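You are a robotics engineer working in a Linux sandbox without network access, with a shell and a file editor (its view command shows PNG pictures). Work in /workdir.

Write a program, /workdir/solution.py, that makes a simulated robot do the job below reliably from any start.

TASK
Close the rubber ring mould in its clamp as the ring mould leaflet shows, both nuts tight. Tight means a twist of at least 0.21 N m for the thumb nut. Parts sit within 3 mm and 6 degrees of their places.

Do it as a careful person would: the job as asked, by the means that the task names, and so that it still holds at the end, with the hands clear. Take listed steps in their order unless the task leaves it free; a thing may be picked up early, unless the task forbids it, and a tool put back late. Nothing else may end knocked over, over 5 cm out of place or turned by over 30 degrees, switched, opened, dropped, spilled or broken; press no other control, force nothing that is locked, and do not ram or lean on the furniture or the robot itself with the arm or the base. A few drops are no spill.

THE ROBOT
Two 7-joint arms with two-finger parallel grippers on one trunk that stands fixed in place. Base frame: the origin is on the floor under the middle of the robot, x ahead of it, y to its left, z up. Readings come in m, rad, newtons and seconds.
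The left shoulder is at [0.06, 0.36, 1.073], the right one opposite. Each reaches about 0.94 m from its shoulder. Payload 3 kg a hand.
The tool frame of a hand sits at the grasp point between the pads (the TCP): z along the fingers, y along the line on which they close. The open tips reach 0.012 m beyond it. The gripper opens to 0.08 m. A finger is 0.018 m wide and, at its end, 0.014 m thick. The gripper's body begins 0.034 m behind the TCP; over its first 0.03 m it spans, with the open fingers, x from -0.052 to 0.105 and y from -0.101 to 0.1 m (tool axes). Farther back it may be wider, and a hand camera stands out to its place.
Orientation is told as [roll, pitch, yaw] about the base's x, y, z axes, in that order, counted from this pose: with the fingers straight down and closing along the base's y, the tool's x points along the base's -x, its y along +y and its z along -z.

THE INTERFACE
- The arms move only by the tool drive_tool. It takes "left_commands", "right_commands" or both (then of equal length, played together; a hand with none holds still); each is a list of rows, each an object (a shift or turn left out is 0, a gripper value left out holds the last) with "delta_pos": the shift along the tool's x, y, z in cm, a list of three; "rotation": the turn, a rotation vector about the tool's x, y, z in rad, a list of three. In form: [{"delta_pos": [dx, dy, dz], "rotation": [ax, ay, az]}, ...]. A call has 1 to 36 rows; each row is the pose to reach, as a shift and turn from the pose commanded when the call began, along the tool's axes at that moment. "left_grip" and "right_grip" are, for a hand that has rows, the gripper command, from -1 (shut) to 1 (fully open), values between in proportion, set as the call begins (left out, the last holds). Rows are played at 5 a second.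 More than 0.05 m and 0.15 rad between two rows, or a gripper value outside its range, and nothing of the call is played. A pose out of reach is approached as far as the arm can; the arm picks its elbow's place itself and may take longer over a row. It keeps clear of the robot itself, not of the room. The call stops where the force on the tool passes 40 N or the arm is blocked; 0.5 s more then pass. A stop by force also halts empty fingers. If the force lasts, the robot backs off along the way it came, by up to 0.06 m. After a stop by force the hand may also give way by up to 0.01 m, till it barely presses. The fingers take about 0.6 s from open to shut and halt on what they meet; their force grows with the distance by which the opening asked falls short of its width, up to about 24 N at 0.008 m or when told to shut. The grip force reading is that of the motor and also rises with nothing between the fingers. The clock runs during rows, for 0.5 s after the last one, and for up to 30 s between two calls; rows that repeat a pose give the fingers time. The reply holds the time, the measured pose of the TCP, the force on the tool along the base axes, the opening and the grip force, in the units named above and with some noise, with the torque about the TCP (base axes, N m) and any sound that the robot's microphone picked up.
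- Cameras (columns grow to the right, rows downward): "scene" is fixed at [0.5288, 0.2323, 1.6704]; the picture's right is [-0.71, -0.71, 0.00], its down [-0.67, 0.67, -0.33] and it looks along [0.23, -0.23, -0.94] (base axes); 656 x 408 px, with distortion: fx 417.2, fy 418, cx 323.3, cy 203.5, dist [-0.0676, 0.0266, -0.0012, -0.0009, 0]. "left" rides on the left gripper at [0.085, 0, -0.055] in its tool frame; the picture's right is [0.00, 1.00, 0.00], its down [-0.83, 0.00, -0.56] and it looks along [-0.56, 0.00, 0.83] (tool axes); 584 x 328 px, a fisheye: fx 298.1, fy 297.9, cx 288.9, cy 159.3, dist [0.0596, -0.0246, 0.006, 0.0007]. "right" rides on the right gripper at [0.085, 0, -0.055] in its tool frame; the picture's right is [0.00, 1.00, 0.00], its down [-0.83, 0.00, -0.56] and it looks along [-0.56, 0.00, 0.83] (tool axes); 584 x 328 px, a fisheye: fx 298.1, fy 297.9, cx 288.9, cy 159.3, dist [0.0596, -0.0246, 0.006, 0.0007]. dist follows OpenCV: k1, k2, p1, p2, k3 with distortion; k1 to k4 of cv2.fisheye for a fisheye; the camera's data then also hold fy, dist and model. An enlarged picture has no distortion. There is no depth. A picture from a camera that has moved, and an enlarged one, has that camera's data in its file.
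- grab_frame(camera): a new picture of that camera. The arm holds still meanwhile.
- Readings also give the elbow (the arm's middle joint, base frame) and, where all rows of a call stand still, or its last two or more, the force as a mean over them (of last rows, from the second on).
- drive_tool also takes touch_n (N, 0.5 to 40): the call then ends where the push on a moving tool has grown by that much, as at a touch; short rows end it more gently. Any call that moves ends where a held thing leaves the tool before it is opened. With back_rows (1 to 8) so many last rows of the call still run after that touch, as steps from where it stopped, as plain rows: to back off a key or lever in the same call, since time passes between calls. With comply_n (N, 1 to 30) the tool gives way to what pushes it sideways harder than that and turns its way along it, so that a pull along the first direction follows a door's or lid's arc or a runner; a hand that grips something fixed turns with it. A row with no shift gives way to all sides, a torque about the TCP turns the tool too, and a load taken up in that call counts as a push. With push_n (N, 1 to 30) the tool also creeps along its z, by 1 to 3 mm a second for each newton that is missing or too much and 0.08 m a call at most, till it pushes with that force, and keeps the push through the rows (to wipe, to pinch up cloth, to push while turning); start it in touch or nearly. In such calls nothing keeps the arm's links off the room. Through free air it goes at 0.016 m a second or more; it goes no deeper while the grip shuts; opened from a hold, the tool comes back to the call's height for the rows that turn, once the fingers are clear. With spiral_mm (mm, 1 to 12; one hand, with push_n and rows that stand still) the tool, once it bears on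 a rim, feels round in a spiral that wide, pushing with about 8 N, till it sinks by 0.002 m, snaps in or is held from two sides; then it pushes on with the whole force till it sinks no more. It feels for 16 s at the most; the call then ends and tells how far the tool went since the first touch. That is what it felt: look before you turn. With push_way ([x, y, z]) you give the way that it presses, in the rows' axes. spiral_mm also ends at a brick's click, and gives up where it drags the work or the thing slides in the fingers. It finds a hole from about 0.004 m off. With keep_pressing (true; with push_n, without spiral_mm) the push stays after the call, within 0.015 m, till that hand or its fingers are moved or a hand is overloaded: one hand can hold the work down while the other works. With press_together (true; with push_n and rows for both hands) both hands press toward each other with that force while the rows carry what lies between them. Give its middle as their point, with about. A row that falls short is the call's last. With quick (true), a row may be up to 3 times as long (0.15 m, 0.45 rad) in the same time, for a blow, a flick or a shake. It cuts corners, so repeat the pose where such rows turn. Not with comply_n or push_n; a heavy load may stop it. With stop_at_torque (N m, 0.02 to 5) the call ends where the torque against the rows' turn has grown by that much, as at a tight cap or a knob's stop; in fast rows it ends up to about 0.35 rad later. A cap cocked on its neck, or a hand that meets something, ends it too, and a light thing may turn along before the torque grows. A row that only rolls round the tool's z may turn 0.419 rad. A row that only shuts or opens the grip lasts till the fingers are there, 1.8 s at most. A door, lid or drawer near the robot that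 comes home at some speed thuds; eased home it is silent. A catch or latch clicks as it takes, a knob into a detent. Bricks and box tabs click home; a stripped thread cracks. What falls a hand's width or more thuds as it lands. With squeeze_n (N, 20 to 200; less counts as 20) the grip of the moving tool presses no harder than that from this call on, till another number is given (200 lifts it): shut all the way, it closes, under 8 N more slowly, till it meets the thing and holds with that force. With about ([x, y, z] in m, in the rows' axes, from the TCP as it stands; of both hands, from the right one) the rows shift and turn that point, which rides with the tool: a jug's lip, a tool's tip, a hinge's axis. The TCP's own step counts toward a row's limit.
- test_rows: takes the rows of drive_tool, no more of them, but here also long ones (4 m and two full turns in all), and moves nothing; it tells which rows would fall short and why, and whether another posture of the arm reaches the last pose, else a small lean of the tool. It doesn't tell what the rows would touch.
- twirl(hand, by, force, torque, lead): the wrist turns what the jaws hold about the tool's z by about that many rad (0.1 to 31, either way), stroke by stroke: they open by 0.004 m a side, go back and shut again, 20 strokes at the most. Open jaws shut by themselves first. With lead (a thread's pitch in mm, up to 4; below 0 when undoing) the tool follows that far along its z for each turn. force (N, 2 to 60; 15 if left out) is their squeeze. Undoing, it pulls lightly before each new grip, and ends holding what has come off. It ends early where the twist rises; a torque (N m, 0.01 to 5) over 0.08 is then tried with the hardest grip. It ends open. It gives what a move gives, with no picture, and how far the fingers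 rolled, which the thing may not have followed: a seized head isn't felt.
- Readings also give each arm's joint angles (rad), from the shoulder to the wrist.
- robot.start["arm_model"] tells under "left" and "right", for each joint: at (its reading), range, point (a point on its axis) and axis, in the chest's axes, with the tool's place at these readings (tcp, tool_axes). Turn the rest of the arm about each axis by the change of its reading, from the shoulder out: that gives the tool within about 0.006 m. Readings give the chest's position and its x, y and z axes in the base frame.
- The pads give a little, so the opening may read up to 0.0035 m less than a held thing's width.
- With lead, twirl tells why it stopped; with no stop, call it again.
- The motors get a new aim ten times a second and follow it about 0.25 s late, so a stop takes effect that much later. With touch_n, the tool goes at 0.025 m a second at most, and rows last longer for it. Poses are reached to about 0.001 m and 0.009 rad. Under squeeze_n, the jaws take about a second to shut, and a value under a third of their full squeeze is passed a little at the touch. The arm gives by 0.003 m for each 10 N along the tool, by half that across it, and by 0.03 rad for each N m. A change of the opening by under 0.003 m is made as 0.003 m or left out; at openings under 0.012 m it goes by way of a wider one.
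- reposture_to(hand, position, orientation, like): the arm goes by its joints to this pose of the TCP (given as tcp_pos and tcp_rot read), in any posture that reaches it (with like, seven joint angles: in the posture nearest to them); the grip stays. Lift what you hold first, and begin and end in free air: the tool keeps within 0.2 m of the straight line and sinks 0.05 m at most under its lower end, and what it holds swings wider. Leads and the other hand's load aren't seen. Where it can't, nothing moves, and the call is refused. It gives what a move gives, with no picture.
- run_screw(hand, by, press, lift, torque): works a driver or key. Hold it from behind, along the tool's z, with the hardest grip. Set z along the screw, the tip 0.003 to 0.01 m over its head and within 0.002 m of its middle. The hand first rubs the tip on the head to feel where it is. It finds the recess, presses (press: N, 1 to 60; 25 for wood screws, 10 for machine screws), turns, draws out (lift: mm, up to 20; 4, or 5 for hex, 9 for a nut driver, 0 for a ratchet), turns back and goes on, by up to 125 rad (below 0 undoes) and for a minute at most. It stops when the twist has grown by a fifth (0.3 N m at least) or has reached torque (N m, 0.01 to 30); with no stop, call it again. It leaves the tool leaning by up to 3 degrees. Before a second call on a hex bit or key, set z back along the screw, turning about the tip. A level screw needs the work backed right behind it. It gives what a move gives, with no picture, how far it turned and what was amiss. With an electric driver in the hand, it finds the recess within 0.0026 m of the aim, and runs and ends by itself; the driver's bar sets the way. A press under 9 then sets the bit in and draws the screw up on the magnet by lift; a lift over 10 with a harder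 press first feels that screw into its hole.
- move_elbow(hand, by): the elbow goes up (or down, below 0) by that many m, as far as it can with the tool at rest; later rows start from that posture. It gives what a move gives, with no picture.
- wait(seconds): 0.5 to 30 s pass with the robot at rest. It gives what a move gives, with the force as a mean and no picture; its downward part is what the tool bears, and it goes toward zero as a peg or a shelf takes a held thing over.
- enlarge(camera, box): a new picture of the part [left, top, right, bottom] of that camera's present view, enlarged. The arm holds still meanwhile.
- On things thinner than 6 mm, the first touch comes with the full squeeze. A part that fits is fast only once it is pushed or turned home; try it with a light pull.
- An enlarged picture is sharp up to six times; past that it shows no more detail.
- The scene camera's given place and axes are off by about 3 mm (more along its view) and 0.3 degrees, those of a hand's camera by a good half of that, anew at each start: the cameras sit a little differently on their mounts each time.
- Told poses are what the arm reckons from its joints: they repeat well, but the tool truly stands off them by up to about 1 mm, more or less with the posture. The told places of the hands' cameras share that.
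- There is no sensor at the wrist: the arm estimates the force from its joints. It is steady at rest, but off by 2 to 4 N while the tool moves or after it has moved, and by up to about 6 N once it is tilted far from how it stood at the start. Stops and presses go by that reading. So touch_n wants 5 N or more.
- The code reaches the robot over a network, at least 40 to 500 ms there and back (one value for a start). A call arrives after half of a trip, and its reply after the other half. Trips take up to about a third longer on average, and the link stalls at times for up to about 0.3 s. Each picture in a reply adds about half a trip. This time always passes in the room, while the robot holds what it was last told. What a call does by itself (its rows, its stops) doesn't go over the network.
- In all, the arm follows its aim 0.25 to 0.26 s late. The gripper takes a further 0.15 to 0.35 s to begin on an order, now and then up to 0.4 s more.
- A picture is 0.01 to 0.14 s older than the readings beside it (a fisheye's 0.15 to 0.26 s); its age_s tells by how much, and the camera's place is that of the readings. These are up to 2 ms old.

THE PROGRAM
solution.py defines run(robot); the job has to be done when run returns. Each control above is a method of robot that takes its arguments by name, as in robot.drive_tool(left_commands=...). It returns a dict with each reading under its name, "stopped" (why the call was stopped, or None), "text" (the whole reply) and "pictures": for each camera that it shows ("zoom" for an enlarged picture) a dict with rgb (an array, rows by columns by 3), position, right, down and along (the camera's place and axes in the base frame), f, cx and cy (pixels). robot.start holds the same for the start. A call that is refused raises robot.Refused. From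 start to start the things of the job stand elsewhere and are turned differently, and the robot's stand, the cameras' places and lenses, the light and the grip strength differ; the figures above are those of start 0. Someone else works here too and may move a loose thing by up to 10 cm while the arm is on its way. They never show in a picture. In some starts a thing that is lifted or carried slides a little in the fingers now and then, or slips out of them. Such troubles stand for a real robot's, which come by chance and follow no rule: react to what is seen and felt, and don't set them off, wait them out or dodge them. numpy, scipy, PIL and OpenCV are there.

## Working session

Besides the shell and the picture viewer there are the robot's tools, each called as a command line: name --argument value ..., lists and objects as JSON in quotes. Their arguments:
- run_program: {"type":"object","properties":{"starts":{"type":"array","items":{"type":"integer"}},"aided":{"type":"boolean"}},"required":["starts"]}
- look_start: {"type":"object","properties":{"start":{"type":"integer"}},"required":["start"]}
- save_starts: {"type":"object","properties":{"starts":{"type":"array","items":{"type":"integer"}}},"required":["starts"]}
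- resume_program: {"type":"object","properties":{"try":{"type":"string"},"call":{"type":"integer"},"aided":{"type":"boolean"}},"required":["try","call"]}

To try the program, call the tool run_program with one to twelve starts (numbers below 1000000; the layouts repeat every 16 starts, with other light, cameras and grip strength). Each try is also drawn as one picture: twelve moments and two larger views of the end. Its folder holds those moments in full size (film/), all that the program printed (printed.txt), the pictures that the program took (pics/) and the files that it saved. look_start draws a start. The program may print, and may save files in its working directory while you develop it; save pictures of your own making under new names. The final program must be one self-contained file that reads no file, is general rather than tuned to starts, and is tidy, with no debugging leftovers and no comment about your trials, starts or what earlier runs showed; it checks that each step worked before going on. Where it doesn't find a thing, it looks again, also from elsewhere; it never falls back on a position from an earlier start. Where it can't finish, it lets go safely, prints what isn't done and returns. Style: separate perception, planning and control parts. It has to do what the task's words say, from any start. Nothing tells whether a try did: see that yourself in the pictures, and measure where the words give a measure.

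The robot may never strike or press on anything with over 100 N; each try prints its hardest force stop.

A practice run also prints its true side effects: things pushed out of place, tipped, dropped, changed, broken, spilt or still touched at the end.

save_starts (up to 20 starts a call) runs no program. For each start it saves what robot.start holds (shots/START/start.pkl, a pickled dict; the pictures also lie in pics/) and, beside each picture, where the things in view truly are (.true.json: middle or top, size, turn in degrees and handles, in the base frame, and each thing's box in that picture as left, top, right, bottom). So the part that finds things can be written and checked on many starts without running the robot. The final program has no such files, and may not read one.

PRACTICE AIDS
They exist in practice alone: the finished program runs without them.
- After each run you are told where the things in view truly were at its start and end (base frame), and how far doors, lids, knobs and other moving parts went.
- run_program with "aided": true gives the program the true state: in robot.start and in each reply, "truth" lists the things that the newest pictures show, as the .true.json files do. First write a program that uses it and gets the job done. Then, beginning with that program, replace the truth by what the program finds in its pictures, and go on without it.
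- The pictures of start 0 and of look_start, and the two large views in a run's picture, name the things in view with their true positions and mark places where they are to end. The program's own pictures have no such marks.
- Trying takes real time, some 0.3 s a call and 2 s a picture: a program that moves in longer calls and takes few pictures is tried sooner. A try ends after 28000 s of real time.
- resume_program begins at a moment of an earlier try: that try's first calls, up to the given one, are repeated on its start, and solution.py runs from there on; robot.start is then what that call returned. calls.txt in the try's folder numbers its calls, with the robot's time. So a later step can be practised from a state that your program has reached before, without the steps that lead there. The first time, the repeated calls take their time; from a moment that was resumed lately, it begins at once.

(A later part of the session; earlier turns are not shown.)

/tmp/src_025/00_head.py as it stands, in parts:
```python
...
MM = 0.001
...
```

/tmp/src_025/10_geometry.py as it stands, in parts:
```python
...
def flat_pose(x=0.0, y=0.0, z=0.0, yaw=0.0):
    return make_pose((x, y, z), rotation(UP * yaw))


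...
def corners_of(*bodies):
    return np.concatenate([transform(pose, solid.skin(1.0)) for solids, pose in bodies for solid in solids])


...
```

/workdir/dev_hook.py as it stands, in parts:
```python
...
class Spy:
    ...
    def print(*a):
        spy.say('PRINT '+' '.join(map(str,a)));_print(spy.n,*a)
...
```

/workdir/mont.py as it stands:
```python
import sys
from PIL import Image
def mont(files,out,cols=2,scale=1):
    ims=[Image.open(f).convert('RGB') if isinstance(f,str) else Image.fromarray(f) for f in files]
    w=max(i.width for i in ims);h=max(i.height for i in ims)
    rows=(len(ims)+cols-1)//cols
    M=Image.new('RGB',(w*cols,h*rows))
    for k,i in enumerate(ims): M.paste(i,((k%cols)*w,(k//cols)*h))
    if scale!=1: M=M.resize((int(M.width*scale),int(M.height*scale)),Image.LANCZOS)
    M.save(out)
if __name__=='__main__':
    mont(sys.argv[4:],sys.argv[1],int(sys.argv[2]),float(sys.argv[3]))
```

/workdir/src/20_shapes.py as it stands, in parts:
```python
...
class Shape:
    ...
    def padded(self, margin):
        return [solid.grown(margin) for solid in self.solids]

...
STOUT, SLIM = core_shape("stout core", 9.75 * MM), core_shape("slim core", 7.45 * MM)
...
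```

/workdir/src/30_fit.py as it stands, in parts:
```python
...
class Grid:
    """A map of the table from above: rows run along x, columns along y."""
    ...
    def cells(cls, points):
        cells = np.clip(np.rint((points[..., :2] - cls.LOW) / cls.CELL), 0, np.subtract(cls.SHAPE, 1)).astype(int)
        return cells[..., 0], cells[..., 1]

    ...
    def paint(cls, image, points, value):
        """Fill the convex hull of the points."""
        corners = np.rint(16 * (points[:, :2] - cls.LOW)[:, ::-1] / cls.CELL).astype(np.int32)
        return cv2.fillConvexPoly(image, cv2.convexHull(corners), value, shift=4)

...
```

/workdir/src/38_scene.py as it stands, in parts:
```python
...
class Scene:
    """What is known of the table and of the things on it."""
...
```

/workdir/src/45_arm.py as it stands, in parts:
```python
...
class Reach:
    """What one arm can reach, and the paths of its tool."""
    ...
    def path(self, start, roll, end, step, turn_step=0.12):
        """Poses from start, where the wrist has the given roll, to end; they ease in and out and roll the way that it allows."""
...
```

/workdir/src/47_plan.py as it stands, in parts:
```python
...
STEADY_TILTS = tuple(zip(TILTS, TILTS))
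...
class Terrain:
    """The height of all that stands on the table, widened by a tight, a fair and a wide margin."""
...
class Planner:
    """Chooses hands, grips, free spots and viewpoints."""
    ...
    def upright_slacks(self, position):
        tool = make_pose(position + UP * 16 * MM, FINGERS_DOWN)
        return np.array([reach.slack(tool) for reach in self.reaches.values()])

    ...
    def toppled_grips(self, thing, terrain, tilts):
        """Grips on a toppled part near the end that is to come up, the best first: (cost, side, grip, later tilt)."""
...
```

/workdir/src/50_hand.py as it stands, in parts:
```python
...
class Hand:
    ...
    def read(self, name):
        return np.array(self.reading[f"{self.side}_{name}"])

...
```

```bash
cd /workdir && cat /tmp/p.py | head -40; cat > /tmp/r72.py <<'E'
import sys; sys.path.insert(0,'/workdir')
from dl import *
import zlib
def load(run,n):
    S=pickle.loads(zlib.decompress(open(f'/workdir/runs/{run}/states.z','rb').read()))
    st=S[n]
    if isinstance(st,bytes): st=pickle.loads(zlib.decompress(st))
    sc=Scene();T=[sc.clamp]+sc.parts
    for t,p in zip(T,st['poses']): t.pose=p
    sc.mounted=[T[i] for i in st['mounted']];sc.table=st['table'];sc.clutter=st['clutter'].astype(np.float32)
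    sc.bare=np.unpackbits(st['bare']).reshape(Grid.SHAPE)>0
    s=st['start']
    P=Planner(sc,{side:Reach(s['arm_model'][side],np.array(s['chest position'])) for side in('right','left')})
    return sc,P
if __name__=='__main__':
    sc,P=load('031_start72',129)
    t=sc.slim
    t.pose=flat_pose(.7194,.1078,sc.table,np.arctan2(96.7-119.1,716.7-722.1))@SLIM.rests[0]
    print(t.position)
    Grid.paint(sc.clutter, corners_of((t.shape.padded(8 * MM), t.pose)), 0.0)
    ter=Terrain(sc,[t])
    print(P.toppled_grips(t,ter,STEADY_TILTS), P.upright_slacks(t.position))
    im=np.clip(ter.heights*4000,0,255).astype(np.uint8)
    im=cv2.cvtColor(im,cv2.COLOR_GRAY2BGR); im[~sc.bare&(ter.heights==0)]=(80,0,0)
    for p in corners_of((t.shape.solids,t.pose)):
        c=Grid.cells(p); im[c]=(0,255,255)
    c=Grid.cells(t.position);print(c,Grid.SHAPE)
    cv2.imwrite('v/a.png',cv2.resize(im[c[0]-100:c[0]+100,c[1]-100:c[1]+100],None,fx=4,fy=4,interpolation=0))
E
python /tmp/r72.py; cat src/30_fit.py | head -60
```

```text
import sys; sys.path.insert(0,'/workdir')
from dl import *
def scene_of(s):
    T=truth(s);sc=Scene();_,sc.clutter,sc.bare=pickle.load(open(f'/tmp/sc{s}.pkl','rb'));sc.table=.74
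    for t in [sc.clamp]+sc.parts:
        k=[i for i,(a,b) in enumerate(T) if a is t.shape][0];t.pose=T.pop(k)[1]
    d=pickle.load(open(f'shots/{s}/start.pkl','rb'))
    return sc,Planner(sc,{k:Reach(d['arm_model'][k],np.array(d['chest position'])) for k in('left','right')})
def fmt(m):
    t=m.thing.pose@m.grip
    return f"{(chr(83)+chr(76)+chr(32)) if m.slides else str()}{m.thing.name[:3]}:{m.side[0]}{'' if m.place.host else '>'+str((m.place.pose[:2,3]-m.thing.position[:2]).round(2))+str(round(wrapped(yaw_of(m.place.pose)-yaw_of(m.thing.pose)),1))}{'t%.2f'%(np.pi-lean_of(t)) if np.pi-lean_of(t)>.01 else ''} {m.cost:.1f}"
if __name__=='__main__':
  for s in range(int(sys.argv[1]),int(sys.argv[2])):
    sc,P=scene_of(s);t0=time.time();o=[]
    try:
        m=P.clamp_move()
        if m: o.append(fmt(m));sc.clamp.pose=m.place.pose
        while len(sc.mounted)<8 and len(o)<16:
            m=P.next_move()
            if isinstance(m,Drag): o.append(f'DRAG {m.thing.name} {m.side} {m.shift} t{np.pi-lean_of(m.start):.2f} {m.cost:.1f}');m.thing.pose=shifted(m.thing.pose,m.shift);continue
            o.append(fmt(m));m.thing.pose=m.place.pose
            if m.place.host: sc.mounted.append(m.thing)
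    except Trouble as e: o.append(str(e))
    print(s,' | '.join(o),round(time.time()-t0,1))
[0.72 0.12 0.75]
[] [-0.03  0.09]
(array(261), array(409)) (520, 700)
# ======================================================================================
# Perception
# ======================================================================================

class Grid:
    """A map of the table from above: rows run along x, columns along y."""

    CELL, LOW, SHAPE = 2 * MM, np.array([0.2, -0.7]), (520, 700)

    @classmethod
    def cells(cls, points):
        cells = np.clip(np.rint((points[..., :2] - cls.LOW) / cls.CELL), 0, np.subtract(cls.SHAPE, 1)).astype(int)
        return cells[..., 0], cells[..., 1]

    @classmethod
    def place(cls, cell):
        return cls.LOW + np.asarray(cell) * cls.CELL

    @classmethod
    def paint(cls, image, points, value):
        """Fill the convex hull of the points."""
        corners = np.rint(16 * (points[:, :2] - cls.LOW)[:, ::-1] / cls.CELL).astype(np.int32)
        return cv2.fillConvexPoly(image, cv2.convexHull(corners), value, shift=4)

    @classmethod
    def depth_inside(cls, mask):
        return cv2.distanceTransform(mask.astype(np.uint8), cv2.DIST_L2, 5) * cls.CELL


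class View:
    """An undistorted picture, the camera's pose, and the things that may stand in its way."""

    TABLE_TINT = np.array([0.72, 1.0, 1.28])

    def __init__(self, picture, camera, blockers=()):
        self.rgb = np.asarray(picture["rgb"], np.uint8)
        self.image = cv2.GaussianBlur(self.rgb.astype(np.float32), (0, 0), 0.8)
        self.focal = np.array([picture["f"], picture.get("fy", picture["f"])])
        self.centre = np.array([picture["cx"], picture["cy"]])
        self.camera, self.blockers = camera, list(blockers)

    @classmethod
    def imagined(cls, camera, blockers):
        """A blank view of about the field of a hand's camera, to tell what it would show."""
        return cls({"rgb": np.zeros((60, 110, 3)), "f": 50.0, "cx": 55.0, "cy": 30.0}, camera, blockers)

    @property
    def eye(self):
        return self.camera[:3, 3]

    def local(self, points):
        return (points - self.eye) @ self.camera[:3, :3]

    def project(self, points):
        local = self.local(points)
        return self.centre + self.focal * local[..., :2] / np.maximum(local[..., 2:], 1e-3)

    def on_level(self, pixels, z):
        """Where the rays through the pixels meet a level plane."""
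        slopes = (np.asarray(pixels) - self.centre) / self.focal
```

View /workdir/v/a.png

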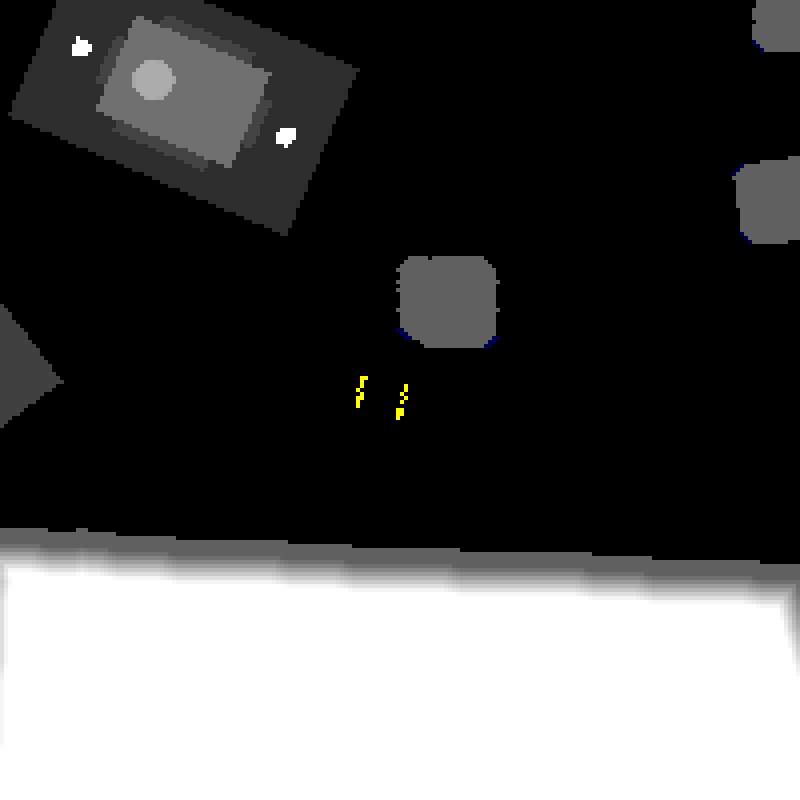

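```bash
cd /workdir && for r in runs/02[2-9]_* runs/03*; do if grep -q "slipped out" $r/log.txt 2>/dev/null; then echo "== $r  $(tail -1 $r/log.txt | cut -c1-100)"; grep -n -B6 "slipped out" $r/log.txt | grep -E "carry_out|drive_tool|line_up|push_home|slipped" | cut -c1-170 | tail -5; fi; done
```

```text
== runs/022_start33  413  1340 PRINT The mould is closed and both nuts are tight.
27- 37    95   drive_tool r n=1 {'right_grip': -1.0} p=[654.4  27.1 765.6] F=[-0.1  0.6 -1.1] Mz=0.08 w=61.8 j3=0.33 j7=0.69 ez=1.19 | 
28- 38    96   drive_tool r n=4 {} p=[653.8  27.4 780.6] F=[ -0.9   0.  -13.7] Mz=-0.05 w=61.8 j3=0.33 j7=0.69 ez=1.20 | 
29- 38    96 line_up 
30- 39    98   drive_tool r n=12 {} p=[656.5  24.4 781.1] F=[ 0.3 -0.4  0.6] Mz=0.06 w=11.6 j3=0.40 j7=0.28 ez=1.20 | stopped in row 6 (right hand): the held thing left t
31: 39    98 PRINT Set back: the part slipped out of the fingers.
== runs/022_start37  278   670 PRINT Not done: the yellow mould half is not in its place; the stout core is not in its pl
213-238   573   drive_tool r n=9 {} p=[735.7 -30.2 780.8] F=[-1.6 -0.3 -0.3] Mz=0.10 w=69.8 j3=2.44 j7=0.40 ez=1.13 | 
214-239   574   drive_tool r n=3 {'touch_n': 7.0} p=[735.3 -29.9 769. ] F=[-1.   0.4 -0.4] Mz=-0.01 w=69.8 j3=2.44 j7=0.40 ez=1.12 | 
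215-240   576   drive_tool r n=1 {'right_grip': -1.0} p=[735.3 -29.7 769. ] F=[-0.9 -0.1 -0.1] Mz=0.09 w=61.9 j3=2.44 j7=0.40 ez=1.13 | 
216-241   577   drive_tool r n=4 {} p=[735.9 -29.3 779.1] F=[-0.3  0.7  0.2] Mz=-0.02 w=11.9 j3=2.43 j7=0.40 ez=1.13 | stopped in row 2 (right hand): the held thing left 
217:241   577 PRINT Set back: the part slipped out of the fingers.
== runs/022_start40  312   704 PRINT Not done: the stout core is not in its place; the slim core is not in its place; the
93- 84   152   drive_tool l n=1 {'left_grip': -1.0} p=[ 462.  -139.8  762.7] F=[-1.   0.8  2.5] Mz=-0.04 w=18.2 j3=0.09 j7=-1.65 ez=1.25 | stops so far: 1, the hardest at
94- 85   154   drive_tool l n=4 {} p=[ 462.1 -140.2  777.4] F=[ 1.1 -0.5  0.3] Mz=-0.11 w=18.2 j3=0.10 j7=-1.65 ez=1.26 | stops so far: 1, the hardest at 40 N
95- 85   154 line_up 
96- 86   156   drive_tool l n=12 {} p=[520.5 -60.3 840.7] F=[-0.8 -1.   0.4] Mz=0.03 w=0.0 j3=0.07 j7=-1.78 ez=1.30 | stops so far: 1, the hardest at 40 N stopped in row 
97: 86   156 PRINT Set back: the part slipped out of the fingers.
== runs/025_start50  310  1190 PRINT The mould is closed and both nuts are tight.
481-277  1115   drive_tool l n=1 {'left_grip': -1.0} p=[689.4  58.  772.6] F=[-1.7 -0.8  1.1] Mz=0.00 w=14.9 j3=0.39 j7=0.17 ez=1.20 | 
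482-278  1116   drive_tool l n=4 {} p=[689.3  58.1 787.7] F=[-1.  -1.   0.5] Mz=-0.25 w=14.9 j3=0.40 j7=0.16 ez=1.21 | 
483-278  1116 line_up 
484-279  1119   drive_tool l n=8 {} p=[623.7  85.5 855. ] F=[-1.5 -1.   1.9] Mz=-0.21 w=0.0 j3=0.47 j7=0.14 ez=1.30 | stopped in row 7 (left hand): the held thing left th
485:279  1119 PRINT Set back: the part slipped out of the fingers.
== runs/025_start51  293  1101 PRINT The mould is closed and both nuts are tight.
194-123   236   drive_tool l n=1 {'left_grip': -1.0} p=[608.2 178.4 754. ] F=[ 0.5  0.2 -1.2] Mz=0.10 w=51.9 j3=0.19 j7=0.49 ez=1.27 | 
195-124   237   drive_tool l n=4 {} p=[607.9 178.8 768.9] F=[ 0.3  1.4 -2.6] Mz=-0.25 w=51.9 j3=0.20 j7=0.48 ez=1.28 | 
196-124   237 line_up 
197-125   239   drive_tool l n=26 {} p=[603.4 172.7 792.5] F=[-0.3  0.9 -0.2] Mz=-0.15 w=0.0 j3=0.24 j7=0.39 ez=1.30 | stopped in row 3 (left hand): the held thing left t
198:125   239 PRINT Set back: the part slipped out of the fingers.
== runs/025_start52  498  1576 PRINT The mould is closed and both nuts are tight.
253-143   302   drive_tool l n=1 {'left_grip': -1.0} p=[553.    2.7 754. ] F=[-0.6  2.2  0.9] Mz=0.13 w=51.8 j3=0.24 j7=-0.40 ez=1.26 | 
254-144   304   drive_tool l n=4 {} p=[553.1   2.4 768.8] F=[-0.7  1.5 -2.1] Mz=-0.10 w=51.8 j3=0.25 j7=-0.41 ez=1.27 | 
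255-144   304 line_up 
256-145   306   drive_tool l n=12 {} p=[618.7   6.3 819.4] F=[-0.7  1.1  0.3] Mz=-0.16 w=0.0 j3=0.20 j7=-0.13 ez=1.27 | stopped in row 5 (left hand): the held thing left 
257:145   306 PRINT Set back: the part slipped out of the fingers.
== runs/025_start54  455  1630 PRINT Not done: the sprue bush is not in its place.
354-247   672   drive_tool r n=3 {} p=[741.5 -53.6 776.1] F=[ 1.2  1.6 -0.9] Mz=0.00 w=70.0 j3=0.16 j7=-0.67 ez=1.17 | 
355-248   674   drive_tool r n=4 {'touch_n': 7.0} p=[741.2 -53.9 766.3] F=[ 0.2  1.8 -1.2] Mz=0.04 w=70.0 j3=0.16 j7=-0.67 ez=1.16 | 
356-249   676   drive_tool r n=1 {'right_grip': -1.0} p=[741.3 -54.  766.3] F=[ 0.   1.5 -0.3] Mz=0.25 w=61.9 j3=0.16 j7=-0.67 ez=1.16 | 
357-250   679   drive_tool r n=4 {} p=[741.3 -53.6 781.5] F=[-1.4  2.1 -0.7] Mz=0.03 w=48.2 j3=0.16 j7=-0.68 ez=1.17 | stopped in row 4 (right hand): the held thing left 
358:250   679 PRINT Set back: the part slipped out of the fingers.
== runs/025_start55  459  1125 PRINT Not done: the pressure plate is not in its place; the thumb nut is not in its place;
271-169   362 push_home 
272-170   363   drive_tool l n=3 {} p=[674.2  22.9 829.7] F=[-1.   0.3 -2. ] Mz=0.08 w=51.7 j3=0.50 j7=-2.09 ez=1.23 | 
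273-171   366   drive_tool l n=12 {'touch_n': 7.0} p=[674.3  22.9 798.8] F=[ 1.2  0.2 -0.8] Mz=0.11 w=51.7 j3=0.48 j7=-2.08 ez=1.21 | stopped in row 12 (left hand): TOUCH
274-172   367   drive_tool l n=5 {'push_n': 12.0} p=[688.2  28.9 809. ] F=[-0.2  0.1 -0.3] Mz=-0.02 w=35.7 j3=0.47 j7=-2.09 ez=1.21 | stopped in row 2 (left hand): the fo
275:172   367 PRINT Set back: the part slipped out of the fingers.
== runs/025_start56  289   896 PRINT Not done: the sprue bush is not in its place; the nuts are not tight.
144-117   275   drive_tool l n=3 {} p=[708.   49.9 780.4] F=[-0.6  0.3  2.1] Mz=-0.09 w=22.4 j3=0.50 j7=-0.05 ez=1.18 | 
145-118   277   drive_tool l n=6 {'touch_n': 7.0} p=[708.5  50.5 763. ] F=[0.2 0.3 2.7] Mz=-0.02 w=22.4 j3=0.48 j7=-0.05 ez=1.17 | 
146-119   278   drive_tool l n=1 {'left_grip': -1.0} p=[708.5  50.7 763.1] F=[ 0.  -0.7  1.2] Mz=-0.04 w=13.9 j3=0.49 j7=-0.06 ez=1.17 | 
147-120   280   drive_tool l n=4 {} p=[708.7  49.7 777.9] F=[-1.1  0.7 -0.4] Mz=-0.14 w=0.0 j3=0.52 j7=-0.05 ez=1.18 | stopped in row 4 (left hand): the held thing left t
148:120   280 PRINT Set back: the part slipped out of the fingers.
== runs/025_start58  484  1688 PRINT The mould is closed and both nuts are tight.
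643-350  1342   drive_tool l n=1 {'left_grip': -1.0} p=[802.8 243.  771.4] F=[ 2.6 -4.2  0.4] Mz=0.32 w=15.2 j3=0.34 j7=0.07 ez=1.15 | 
644-351  1343   drive_tool l n=4 {} p=[802.4 242.7 786.4] F=[-0.1 -2.  -2.6] Mz=-0.11 w=15.2 j3=0.34 j7=0.07 ez=1.16 | 
645-351  1343 line_up 
646-352  1346   drive_tool l n=13 {} p=[788.  236.8 837.9] F=[ 1.5 -2.4 -1.1] Mz=0.04 w=0.0 j3=0.36 j7=0.08 ez=1.21 | stopped in row 4 (left hand): the held thing left th
647:352  1346 PRINT Set back: the part slipped out of the fingers.
== runs/025_start63  329  1178 PRINT The mould is closed and both nuts are tight.
36- 41   113   drive_tool r n=1 {'right_grip': -1.0} p=[795.  -67.9 766.9] F=[-1.  -0.5 -0.4] Mz=0.21 w=61.9 j3=0.41 j7=-0.42 ez=1.13 | 
37- 42   116   drive_tool r n=4 {} p=[795.4 -68.  782.5] F=[ -0.5  -1.3 -12.5] Mz=0.13 w=61.9 j3=0.41 j7=-0.42 ez=1.14 | 
38- 42   116 line_up 
39- 43   118   drive_tool r n=15 {} p=[784.8 -46.4 812.4] F=[ 0.4  0.4 -0.1] Mz=0.14 w=11.8 j3=0.47 j7=-0.65 ez=1.15 | stopped in row 5 (right hand): the held thing left 
40: 43   118 PRINT Set back: the part slipped out of the fingers.
== runs/029_start64  465  1541 PRINT The mould is closed and both nuts are tight.
231-234   626   drive_tool l n=4 {'touch_n': 7.0} p=[744.1  -0.5 766.1] F=[ 0.1 -0.1  0.7] Mz=0.08 w=70.1 j3=0.55 j7=-0.51 ez=1.11 | 
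232-235   628   drive_tool l n=1 {'left_grip': -1.0} p=[743.9  -0.6 766. ] F=[0.3 0.3 0.5] Mz=0.01 w=62.0 j3=0.55 j7=-0.51 ez=1.11 | 
233-235   628 line_up 
234-236   629   drive_tool l n=4 {} p=[744.4  -0.1 781. ] F=[ 0.1 -0.2  0.7] Mz=0.01 w=0.0 j3=0.59 j7=-0.50 ez=1.11 | stopped in row 4 (left hand): the held thing left th
235:236   629 PRINT Set back: the part slipped out of the fingers.
== runs/029_start70  295  1196 PRINT The mould is closed and both nuts are tight.
39- 45   131   drive_tool r n=1 {'right_grip': -1.0} p=[751.1 -22.2 766.9] F=[0.3 1.3 0.7] Mz=0.21 w=61.7 j3=0.39 j7=0.34 ez=1.12 | 
40- 46   140   drive_tool r n=36 {} p=[733.6 -41.2 766.7] F=[-4.1  0.9  0.7] Mz=-0.60 w=48.8 j3=0.63 j7=-1.20 ez=1.14 | 
42- 47   141   drive_tool r n=1 {'right_grip': 0.75} p=[733.7 -40.7 767.2] F=[-0.7  3.8  0.3] Mz=0.00 w=69.7 j3=0.63 j7=-1.22 ez=1.14 | 
43- 48   143   drive_tool r n=8 {} p=[734.5 -41.2 811.6] F=[ 0.1  1.2 -1.7] Mz=-0.07 w=69.7 j3=0.66 j7=-1.23 ez=1.16 | 
44: 48   143 PRINT Set back: the part slipped out of the fingers.
== runs/030_start70   82   194 LAG lift5 0.87 [-2.2  0.1  0.1] 5.5
42- 64   162   drive_tool r n=9 {} p=[750.  -21.6 776.9] F=[0.3 0.3 0.2] Mz=0.16 w=69.7 j3=0.35 j7=0.33 ez=1.13 | 
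43- 65   163   drive_tool r n=4 {'touch_n': 7.0} p=[749.6 -21.7 766.6] F=[0.2 1.1 0.6] Mz=0.08 w=69.7 j3=0.34 j7=0.33 ez=1.13 | 
44- 66   165   drive_tool r n=1 {'right_grip': -1.0} p=[750.4 -22.2 766.7] F=[0.3 0.  0.5] Mz=0.13 w=61.7 j3=0.35 j7=0.32 ez=1.13 | 
46- 67   169   drive_tool r n=13 {} p=[743.1 -31.1 765.6] F=[-2.  -7.2  1.1] Mz=-0.30 w=66.1 j3=0.43 j7=-0.26 ez=1.13 | 
47: 67   169 PRINT the part slipped out of the fingers
== runs/031_start72  315   810 PRINT Not done: the slim core is not in its place; the pink mould half is not in its place
105- 81   177   drive_tool l n=1 {'left_grip': -1.0} p=[708.1  50.5 763.5] F=[ 0.  -0.8  1.7] Mz=0.03 w=13.9 j3=0.17 j7=-0.24 ez=1.19 | 
106- 81   177 line_up 
107- 82   178   drive_tool l n=4 {} p=[707.6  51.1 778.5] F=[ 0.4 -1.2 -0.6] Mz=-0.08 w=13.9 j3=0.17 j7=-0.24 ez=1.20 | 
108- 83   181   drive_tool l n=16 {} p=[602.3  49.4 846.7] F=[ 1.6 -0.5  0. ] Mz=0.18 w=0.0 j3=0.34 j7=-0.75 ez=1.30 | stopped in row 9 (left hand): the held thing left t
109: 83   181 PRINT Set back: the part slipped out of the fingers.
== runs/031_start73  354  1311 PRINT The mould is closed and both nuts are tight.
559-311  1211   drive_tool l n=7 {'touch_n': 7.0} p=[587.1 125.1 772.9] F=[ 1.  -1.6  0.2] Mz=0.01 w=23.8 j3=0.46 j7=-0.25 ez=1.27 | 
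560-312  1213   drive_tool l n=1 {'left_grip': -1.0} p=[587.  125.1 773.1] F=[ 0.9 -1.8  0.4] Mz=0.00 w=14.6 j3=0.46 j7=-0.25 ez=1.27 | 
561-312  1213 line_up 
562-313  1214   drive_tool l n=4 {} p=[586.6 125.1 787.9] F=[-0.6  0.1  0.4] Mz=-0.08 w=0.0 j3=0.49 j7=-0.26 ez=1.28 | stopped in row 4 (left hand): the held thing left t
563:313  1214 PRINT Set back: the part slipped out of the fingers.
== runs/031_start75  305  1042 PRINT The mould is closed and both nuts are tight.
486-264   948   drive_tool r n=1 {'right_grip': -1.0} p=[512.9 -89.6 773.6] F=[ 0.3  0.3 -0.5] Mz=0.21 w=14.8 j3=0.16 j7=0.69 ez=1.31 | 
487-264   948 line_up 
488-265   949   drive_tool r n=4 {} p=[512.5 -90.  788.1] F=[ 2.   0.4 -0.3] Mz=-0.20 w=14.8 j3=0.18 j7=0.68 ez=1.32 | 
489-266   951   drive_tool r n=12 {} p=[582.5 -83.2 845.5] F=[1.5 0.6 0.2] Mz=0.02 w=0.0 j3=0.21 j7=0.55 ez=1.32 | stopped in row 6 (right hand): the held thing left the 
490:266   951 PRINT Set back: the part slipped out of the fingers.
== runs/031_start80  365  1265 PRINT The mould is closed and both nuts are tight.
167-140   369   drive_tool l n=1 {'left_grip': -1.0} p=[664.7 240.1 764.1] F=[-1.3 -0.1  1. ] Mz=0.11 w=18.7 j3=0.10 j7=0.50 ez=1.27 | 
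168-140   369 line_up 
169-141   370   drive_tool l n=4 {} p=[664.5 240.3 779.4] F=[-1.1  1.4 -2.4] Mz=0.03 w=18.7 j3=0.12 j7=0.49 ez=1.28 | 
170-142   372   drive_tool l n=13 {} p=[735.3  30.7 826. ] F=[-1.5  1.2 -2.2] Mz=0.14 w=0.0 j3=0.14 j7=0.65 ez=1.22 | stopped in row 9 (left hand): the held thing left th
171:142   372 PRINT Set back: the part slipped out of the fingers.
```

```bash
cd /workdir && for s in 66 72 75 78; do echo == $s; grep -n -i -B4 -A3 -E "40 N|passed|force on the tool|blocked" runs/031_start$s/log.txt | cut -c1-330 | head -30; done
```

```text
== 66
210-130   273     fit pink mould half v1 sup=0.18 d=[ 0.1 -0.9  1. ] r=[-1.9 -0.8  0.9] 
211-130   273     fit clamp v1 sup=0.81 d=[-0.5  0.1  0.2] r=[0. 0. 0.] 
212-130   273     fit clamp v1 sup=0.77 d=[ 0.  -0.1  0.1] r=[ 0. -0.  0.] 
213-130   273     MEAS slid=[ 0.6 -3.1  1.8] off=[-0.  -2.5  4.6] r=[-0.8  0.1 -0.2]
214:131   275   drive_tool r n=17 {'push_n': 22.0} p=[579.2  34.9 782.2] F=[-0.2  1.1 -0.2] Mz=0.10 w=49.9 j3=0.16 j7=-1.10 ez=1.25 | stopped in row 4 (right hand): the force on the tool passed its limit at 40 N (the readings are from after the stop); the commanded pose is now the measured one
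215-132   275     fit pink mould half v1 sup=0.63 d=[0.4 0.3 0.4] r=[-0.4 -0.1  0.1] 
216-132   275     fit pink mould half v1 sup=0.20 d=[-0.7 -2.6  0.4] r=[-0.9 -0.1  1. ] 
217-132   275     fit pink mould half v1 sup=0.14 d=[ 0.2  0.4 -1.1] r=[-1.3 -0.3  0.1] 
== 72
6-  8    17   drive_tool l n=13 {'left_grip': 1.0} p=[ 519.   159.6 1088.1] F=[-0.1  2.1  0.6] Mz=0.02 w=79.9 j3=0.60 j7=0.38 ez=1.37 | 
7- 10    20   drive_tool l n=9 {'left_grip': 1.0} p=[ 698.   159.3 1083.7] F=[-1.6  0.1  0.3] Mz=0.03 w=79.9 j3=0.54 j7=0.42 ez=1.27 | 
8- 11    20 survey -> []
9- 12    43   drive_tool l n=14 {'left_grip': -0.5} p=[499.7  61.  778.8] F=[ 0.2 -0.1  0. ] Mz=0.03 w=20.1 j3=0.41 j7=0.96 ez=1.30 | 
10: 13    46   drive_tool l n=16 {'touch_n': 7.0} p=[499.6  60.  752.8] F=[0.2 0.3 0.6] Mz=0.06 w=20.1 j3=0.37 j7=1.01 ez=1.28 | stopped in row 11 (left hand): the force on the tool passed its limit at 40 N (the readings are from after the stop); the commanded pose is now the measured one
11- 13    46     TABLE 743.3 -> 740.8
12- 14    48   drive_tool l n=8 {} p=[499.3  60.3 797.8] F=[ 0.3  0.6 -1.6] Mz=-0.26 w=20.1 j3=0.45 j7=0.95 ez=1.31 | 
13- 15    56   drive_tool l n=36 {'left_grip': 1.0} p=[431.8  70.8 842.8] F=[ 0.5 -0.1  0.2] Mz=-0.03 w=79.9 j3=1.21 j7=-2.40 ez=1.30 | 
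== 75
225-141   296     fit pink mould half v1 sup=0.21 d=[-0.4 -0.4  2.6] r=[ 0.6 -0.1  0.1] 
226-141   296     fit clamp v1 sup=0.83 d=[ 0.1 -0.1  0.2] r=[-0.  -0.  -0.1] 
227-141   296     fit clamp v1 sup=0.82 d=[-0.1 -0.4 -0. ] r=[-0. -0.  0.] 
228-141   296     MEAS slid=[-0.5 -2.7  1.9] off=[-0.2 -2.5  6.1] r=[-0.6  0.4  0.7]
229:142   299   drive_tool r n=17 {'push_n': 22.0} p=[683.8 -15.9 782.7] F=[0.1 1.3 0.7] Mz=0.06 w=50.0 j3=0.43 j7=-0.66 ez=1.20 | stopped in row 7 (right hand): the force on the tool passed its limit at 40 N (the readings are from after the stop); the commanded pose is now the measured one
230-143   299     fit pink mould half v1 sup=0.71 d=[-0.3 -0.4  0.9] r=[-0.5  0.1  0.1] 
231-143   299     fit pink mould half v1 sup=0.70 d=[-0.3 -0.4  3.9] r=[-0.5  0.1  0.1] 
232-143   299     fit pink mould half v1 sup=0.15 d=[-0.3 -0.1 -0.8] r=[-1.1  0.1  0.2] 
== 78
188-112   246     fit pink mould half v1 sup=0.22 d=[ 0.1 -1.1  1.1] r=[-4.6 -0.1  0.3] 
189-112   246     fit clamp v1 sup=0.78 d=[-0.2  0.1 -0. ] r=[-0.  0.  0.] 
190-112   246     fit clamp v1 sup=0.76 d=[ 0.  -0.1  0. ] r=[-0. -0. -0.] 
191-112   246     MEAS slid=[-0.3 -2.8  1.5] off=[-0.3 -2.9  2.9] r=[-1.4 -0.1 -0.1]
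192:113   248   drive_tool r n=17 {'push_n': 22.0} p=[630.8 -83.8 781.3] F=[0.3 1.3 1.4] Mz=-0.01 w=49.8 j3=0.64 j7=-0.68 ez=1.23 | stopped in row 3 (right hand): the force on the tool passed its limit at 40 N (the readings are from after the stop); the commanded pose is now the measured one
193-114   248     fit pink mould half v1 sup=0.66 d=[-0.  -0.4  1.4] r=[0.  0.  0.2] 
194-114   248     fit pink mould half v1 sup=0.23 d=[-0.2 -1.4  1.6] r=[-4.3  0.1 -0.1] 
195-114   248     fit pink mould half v1 sup=0.18 d=[ 0.1  0.7 -0.5] r=[ 0.1  0.1 -0.4] 
```

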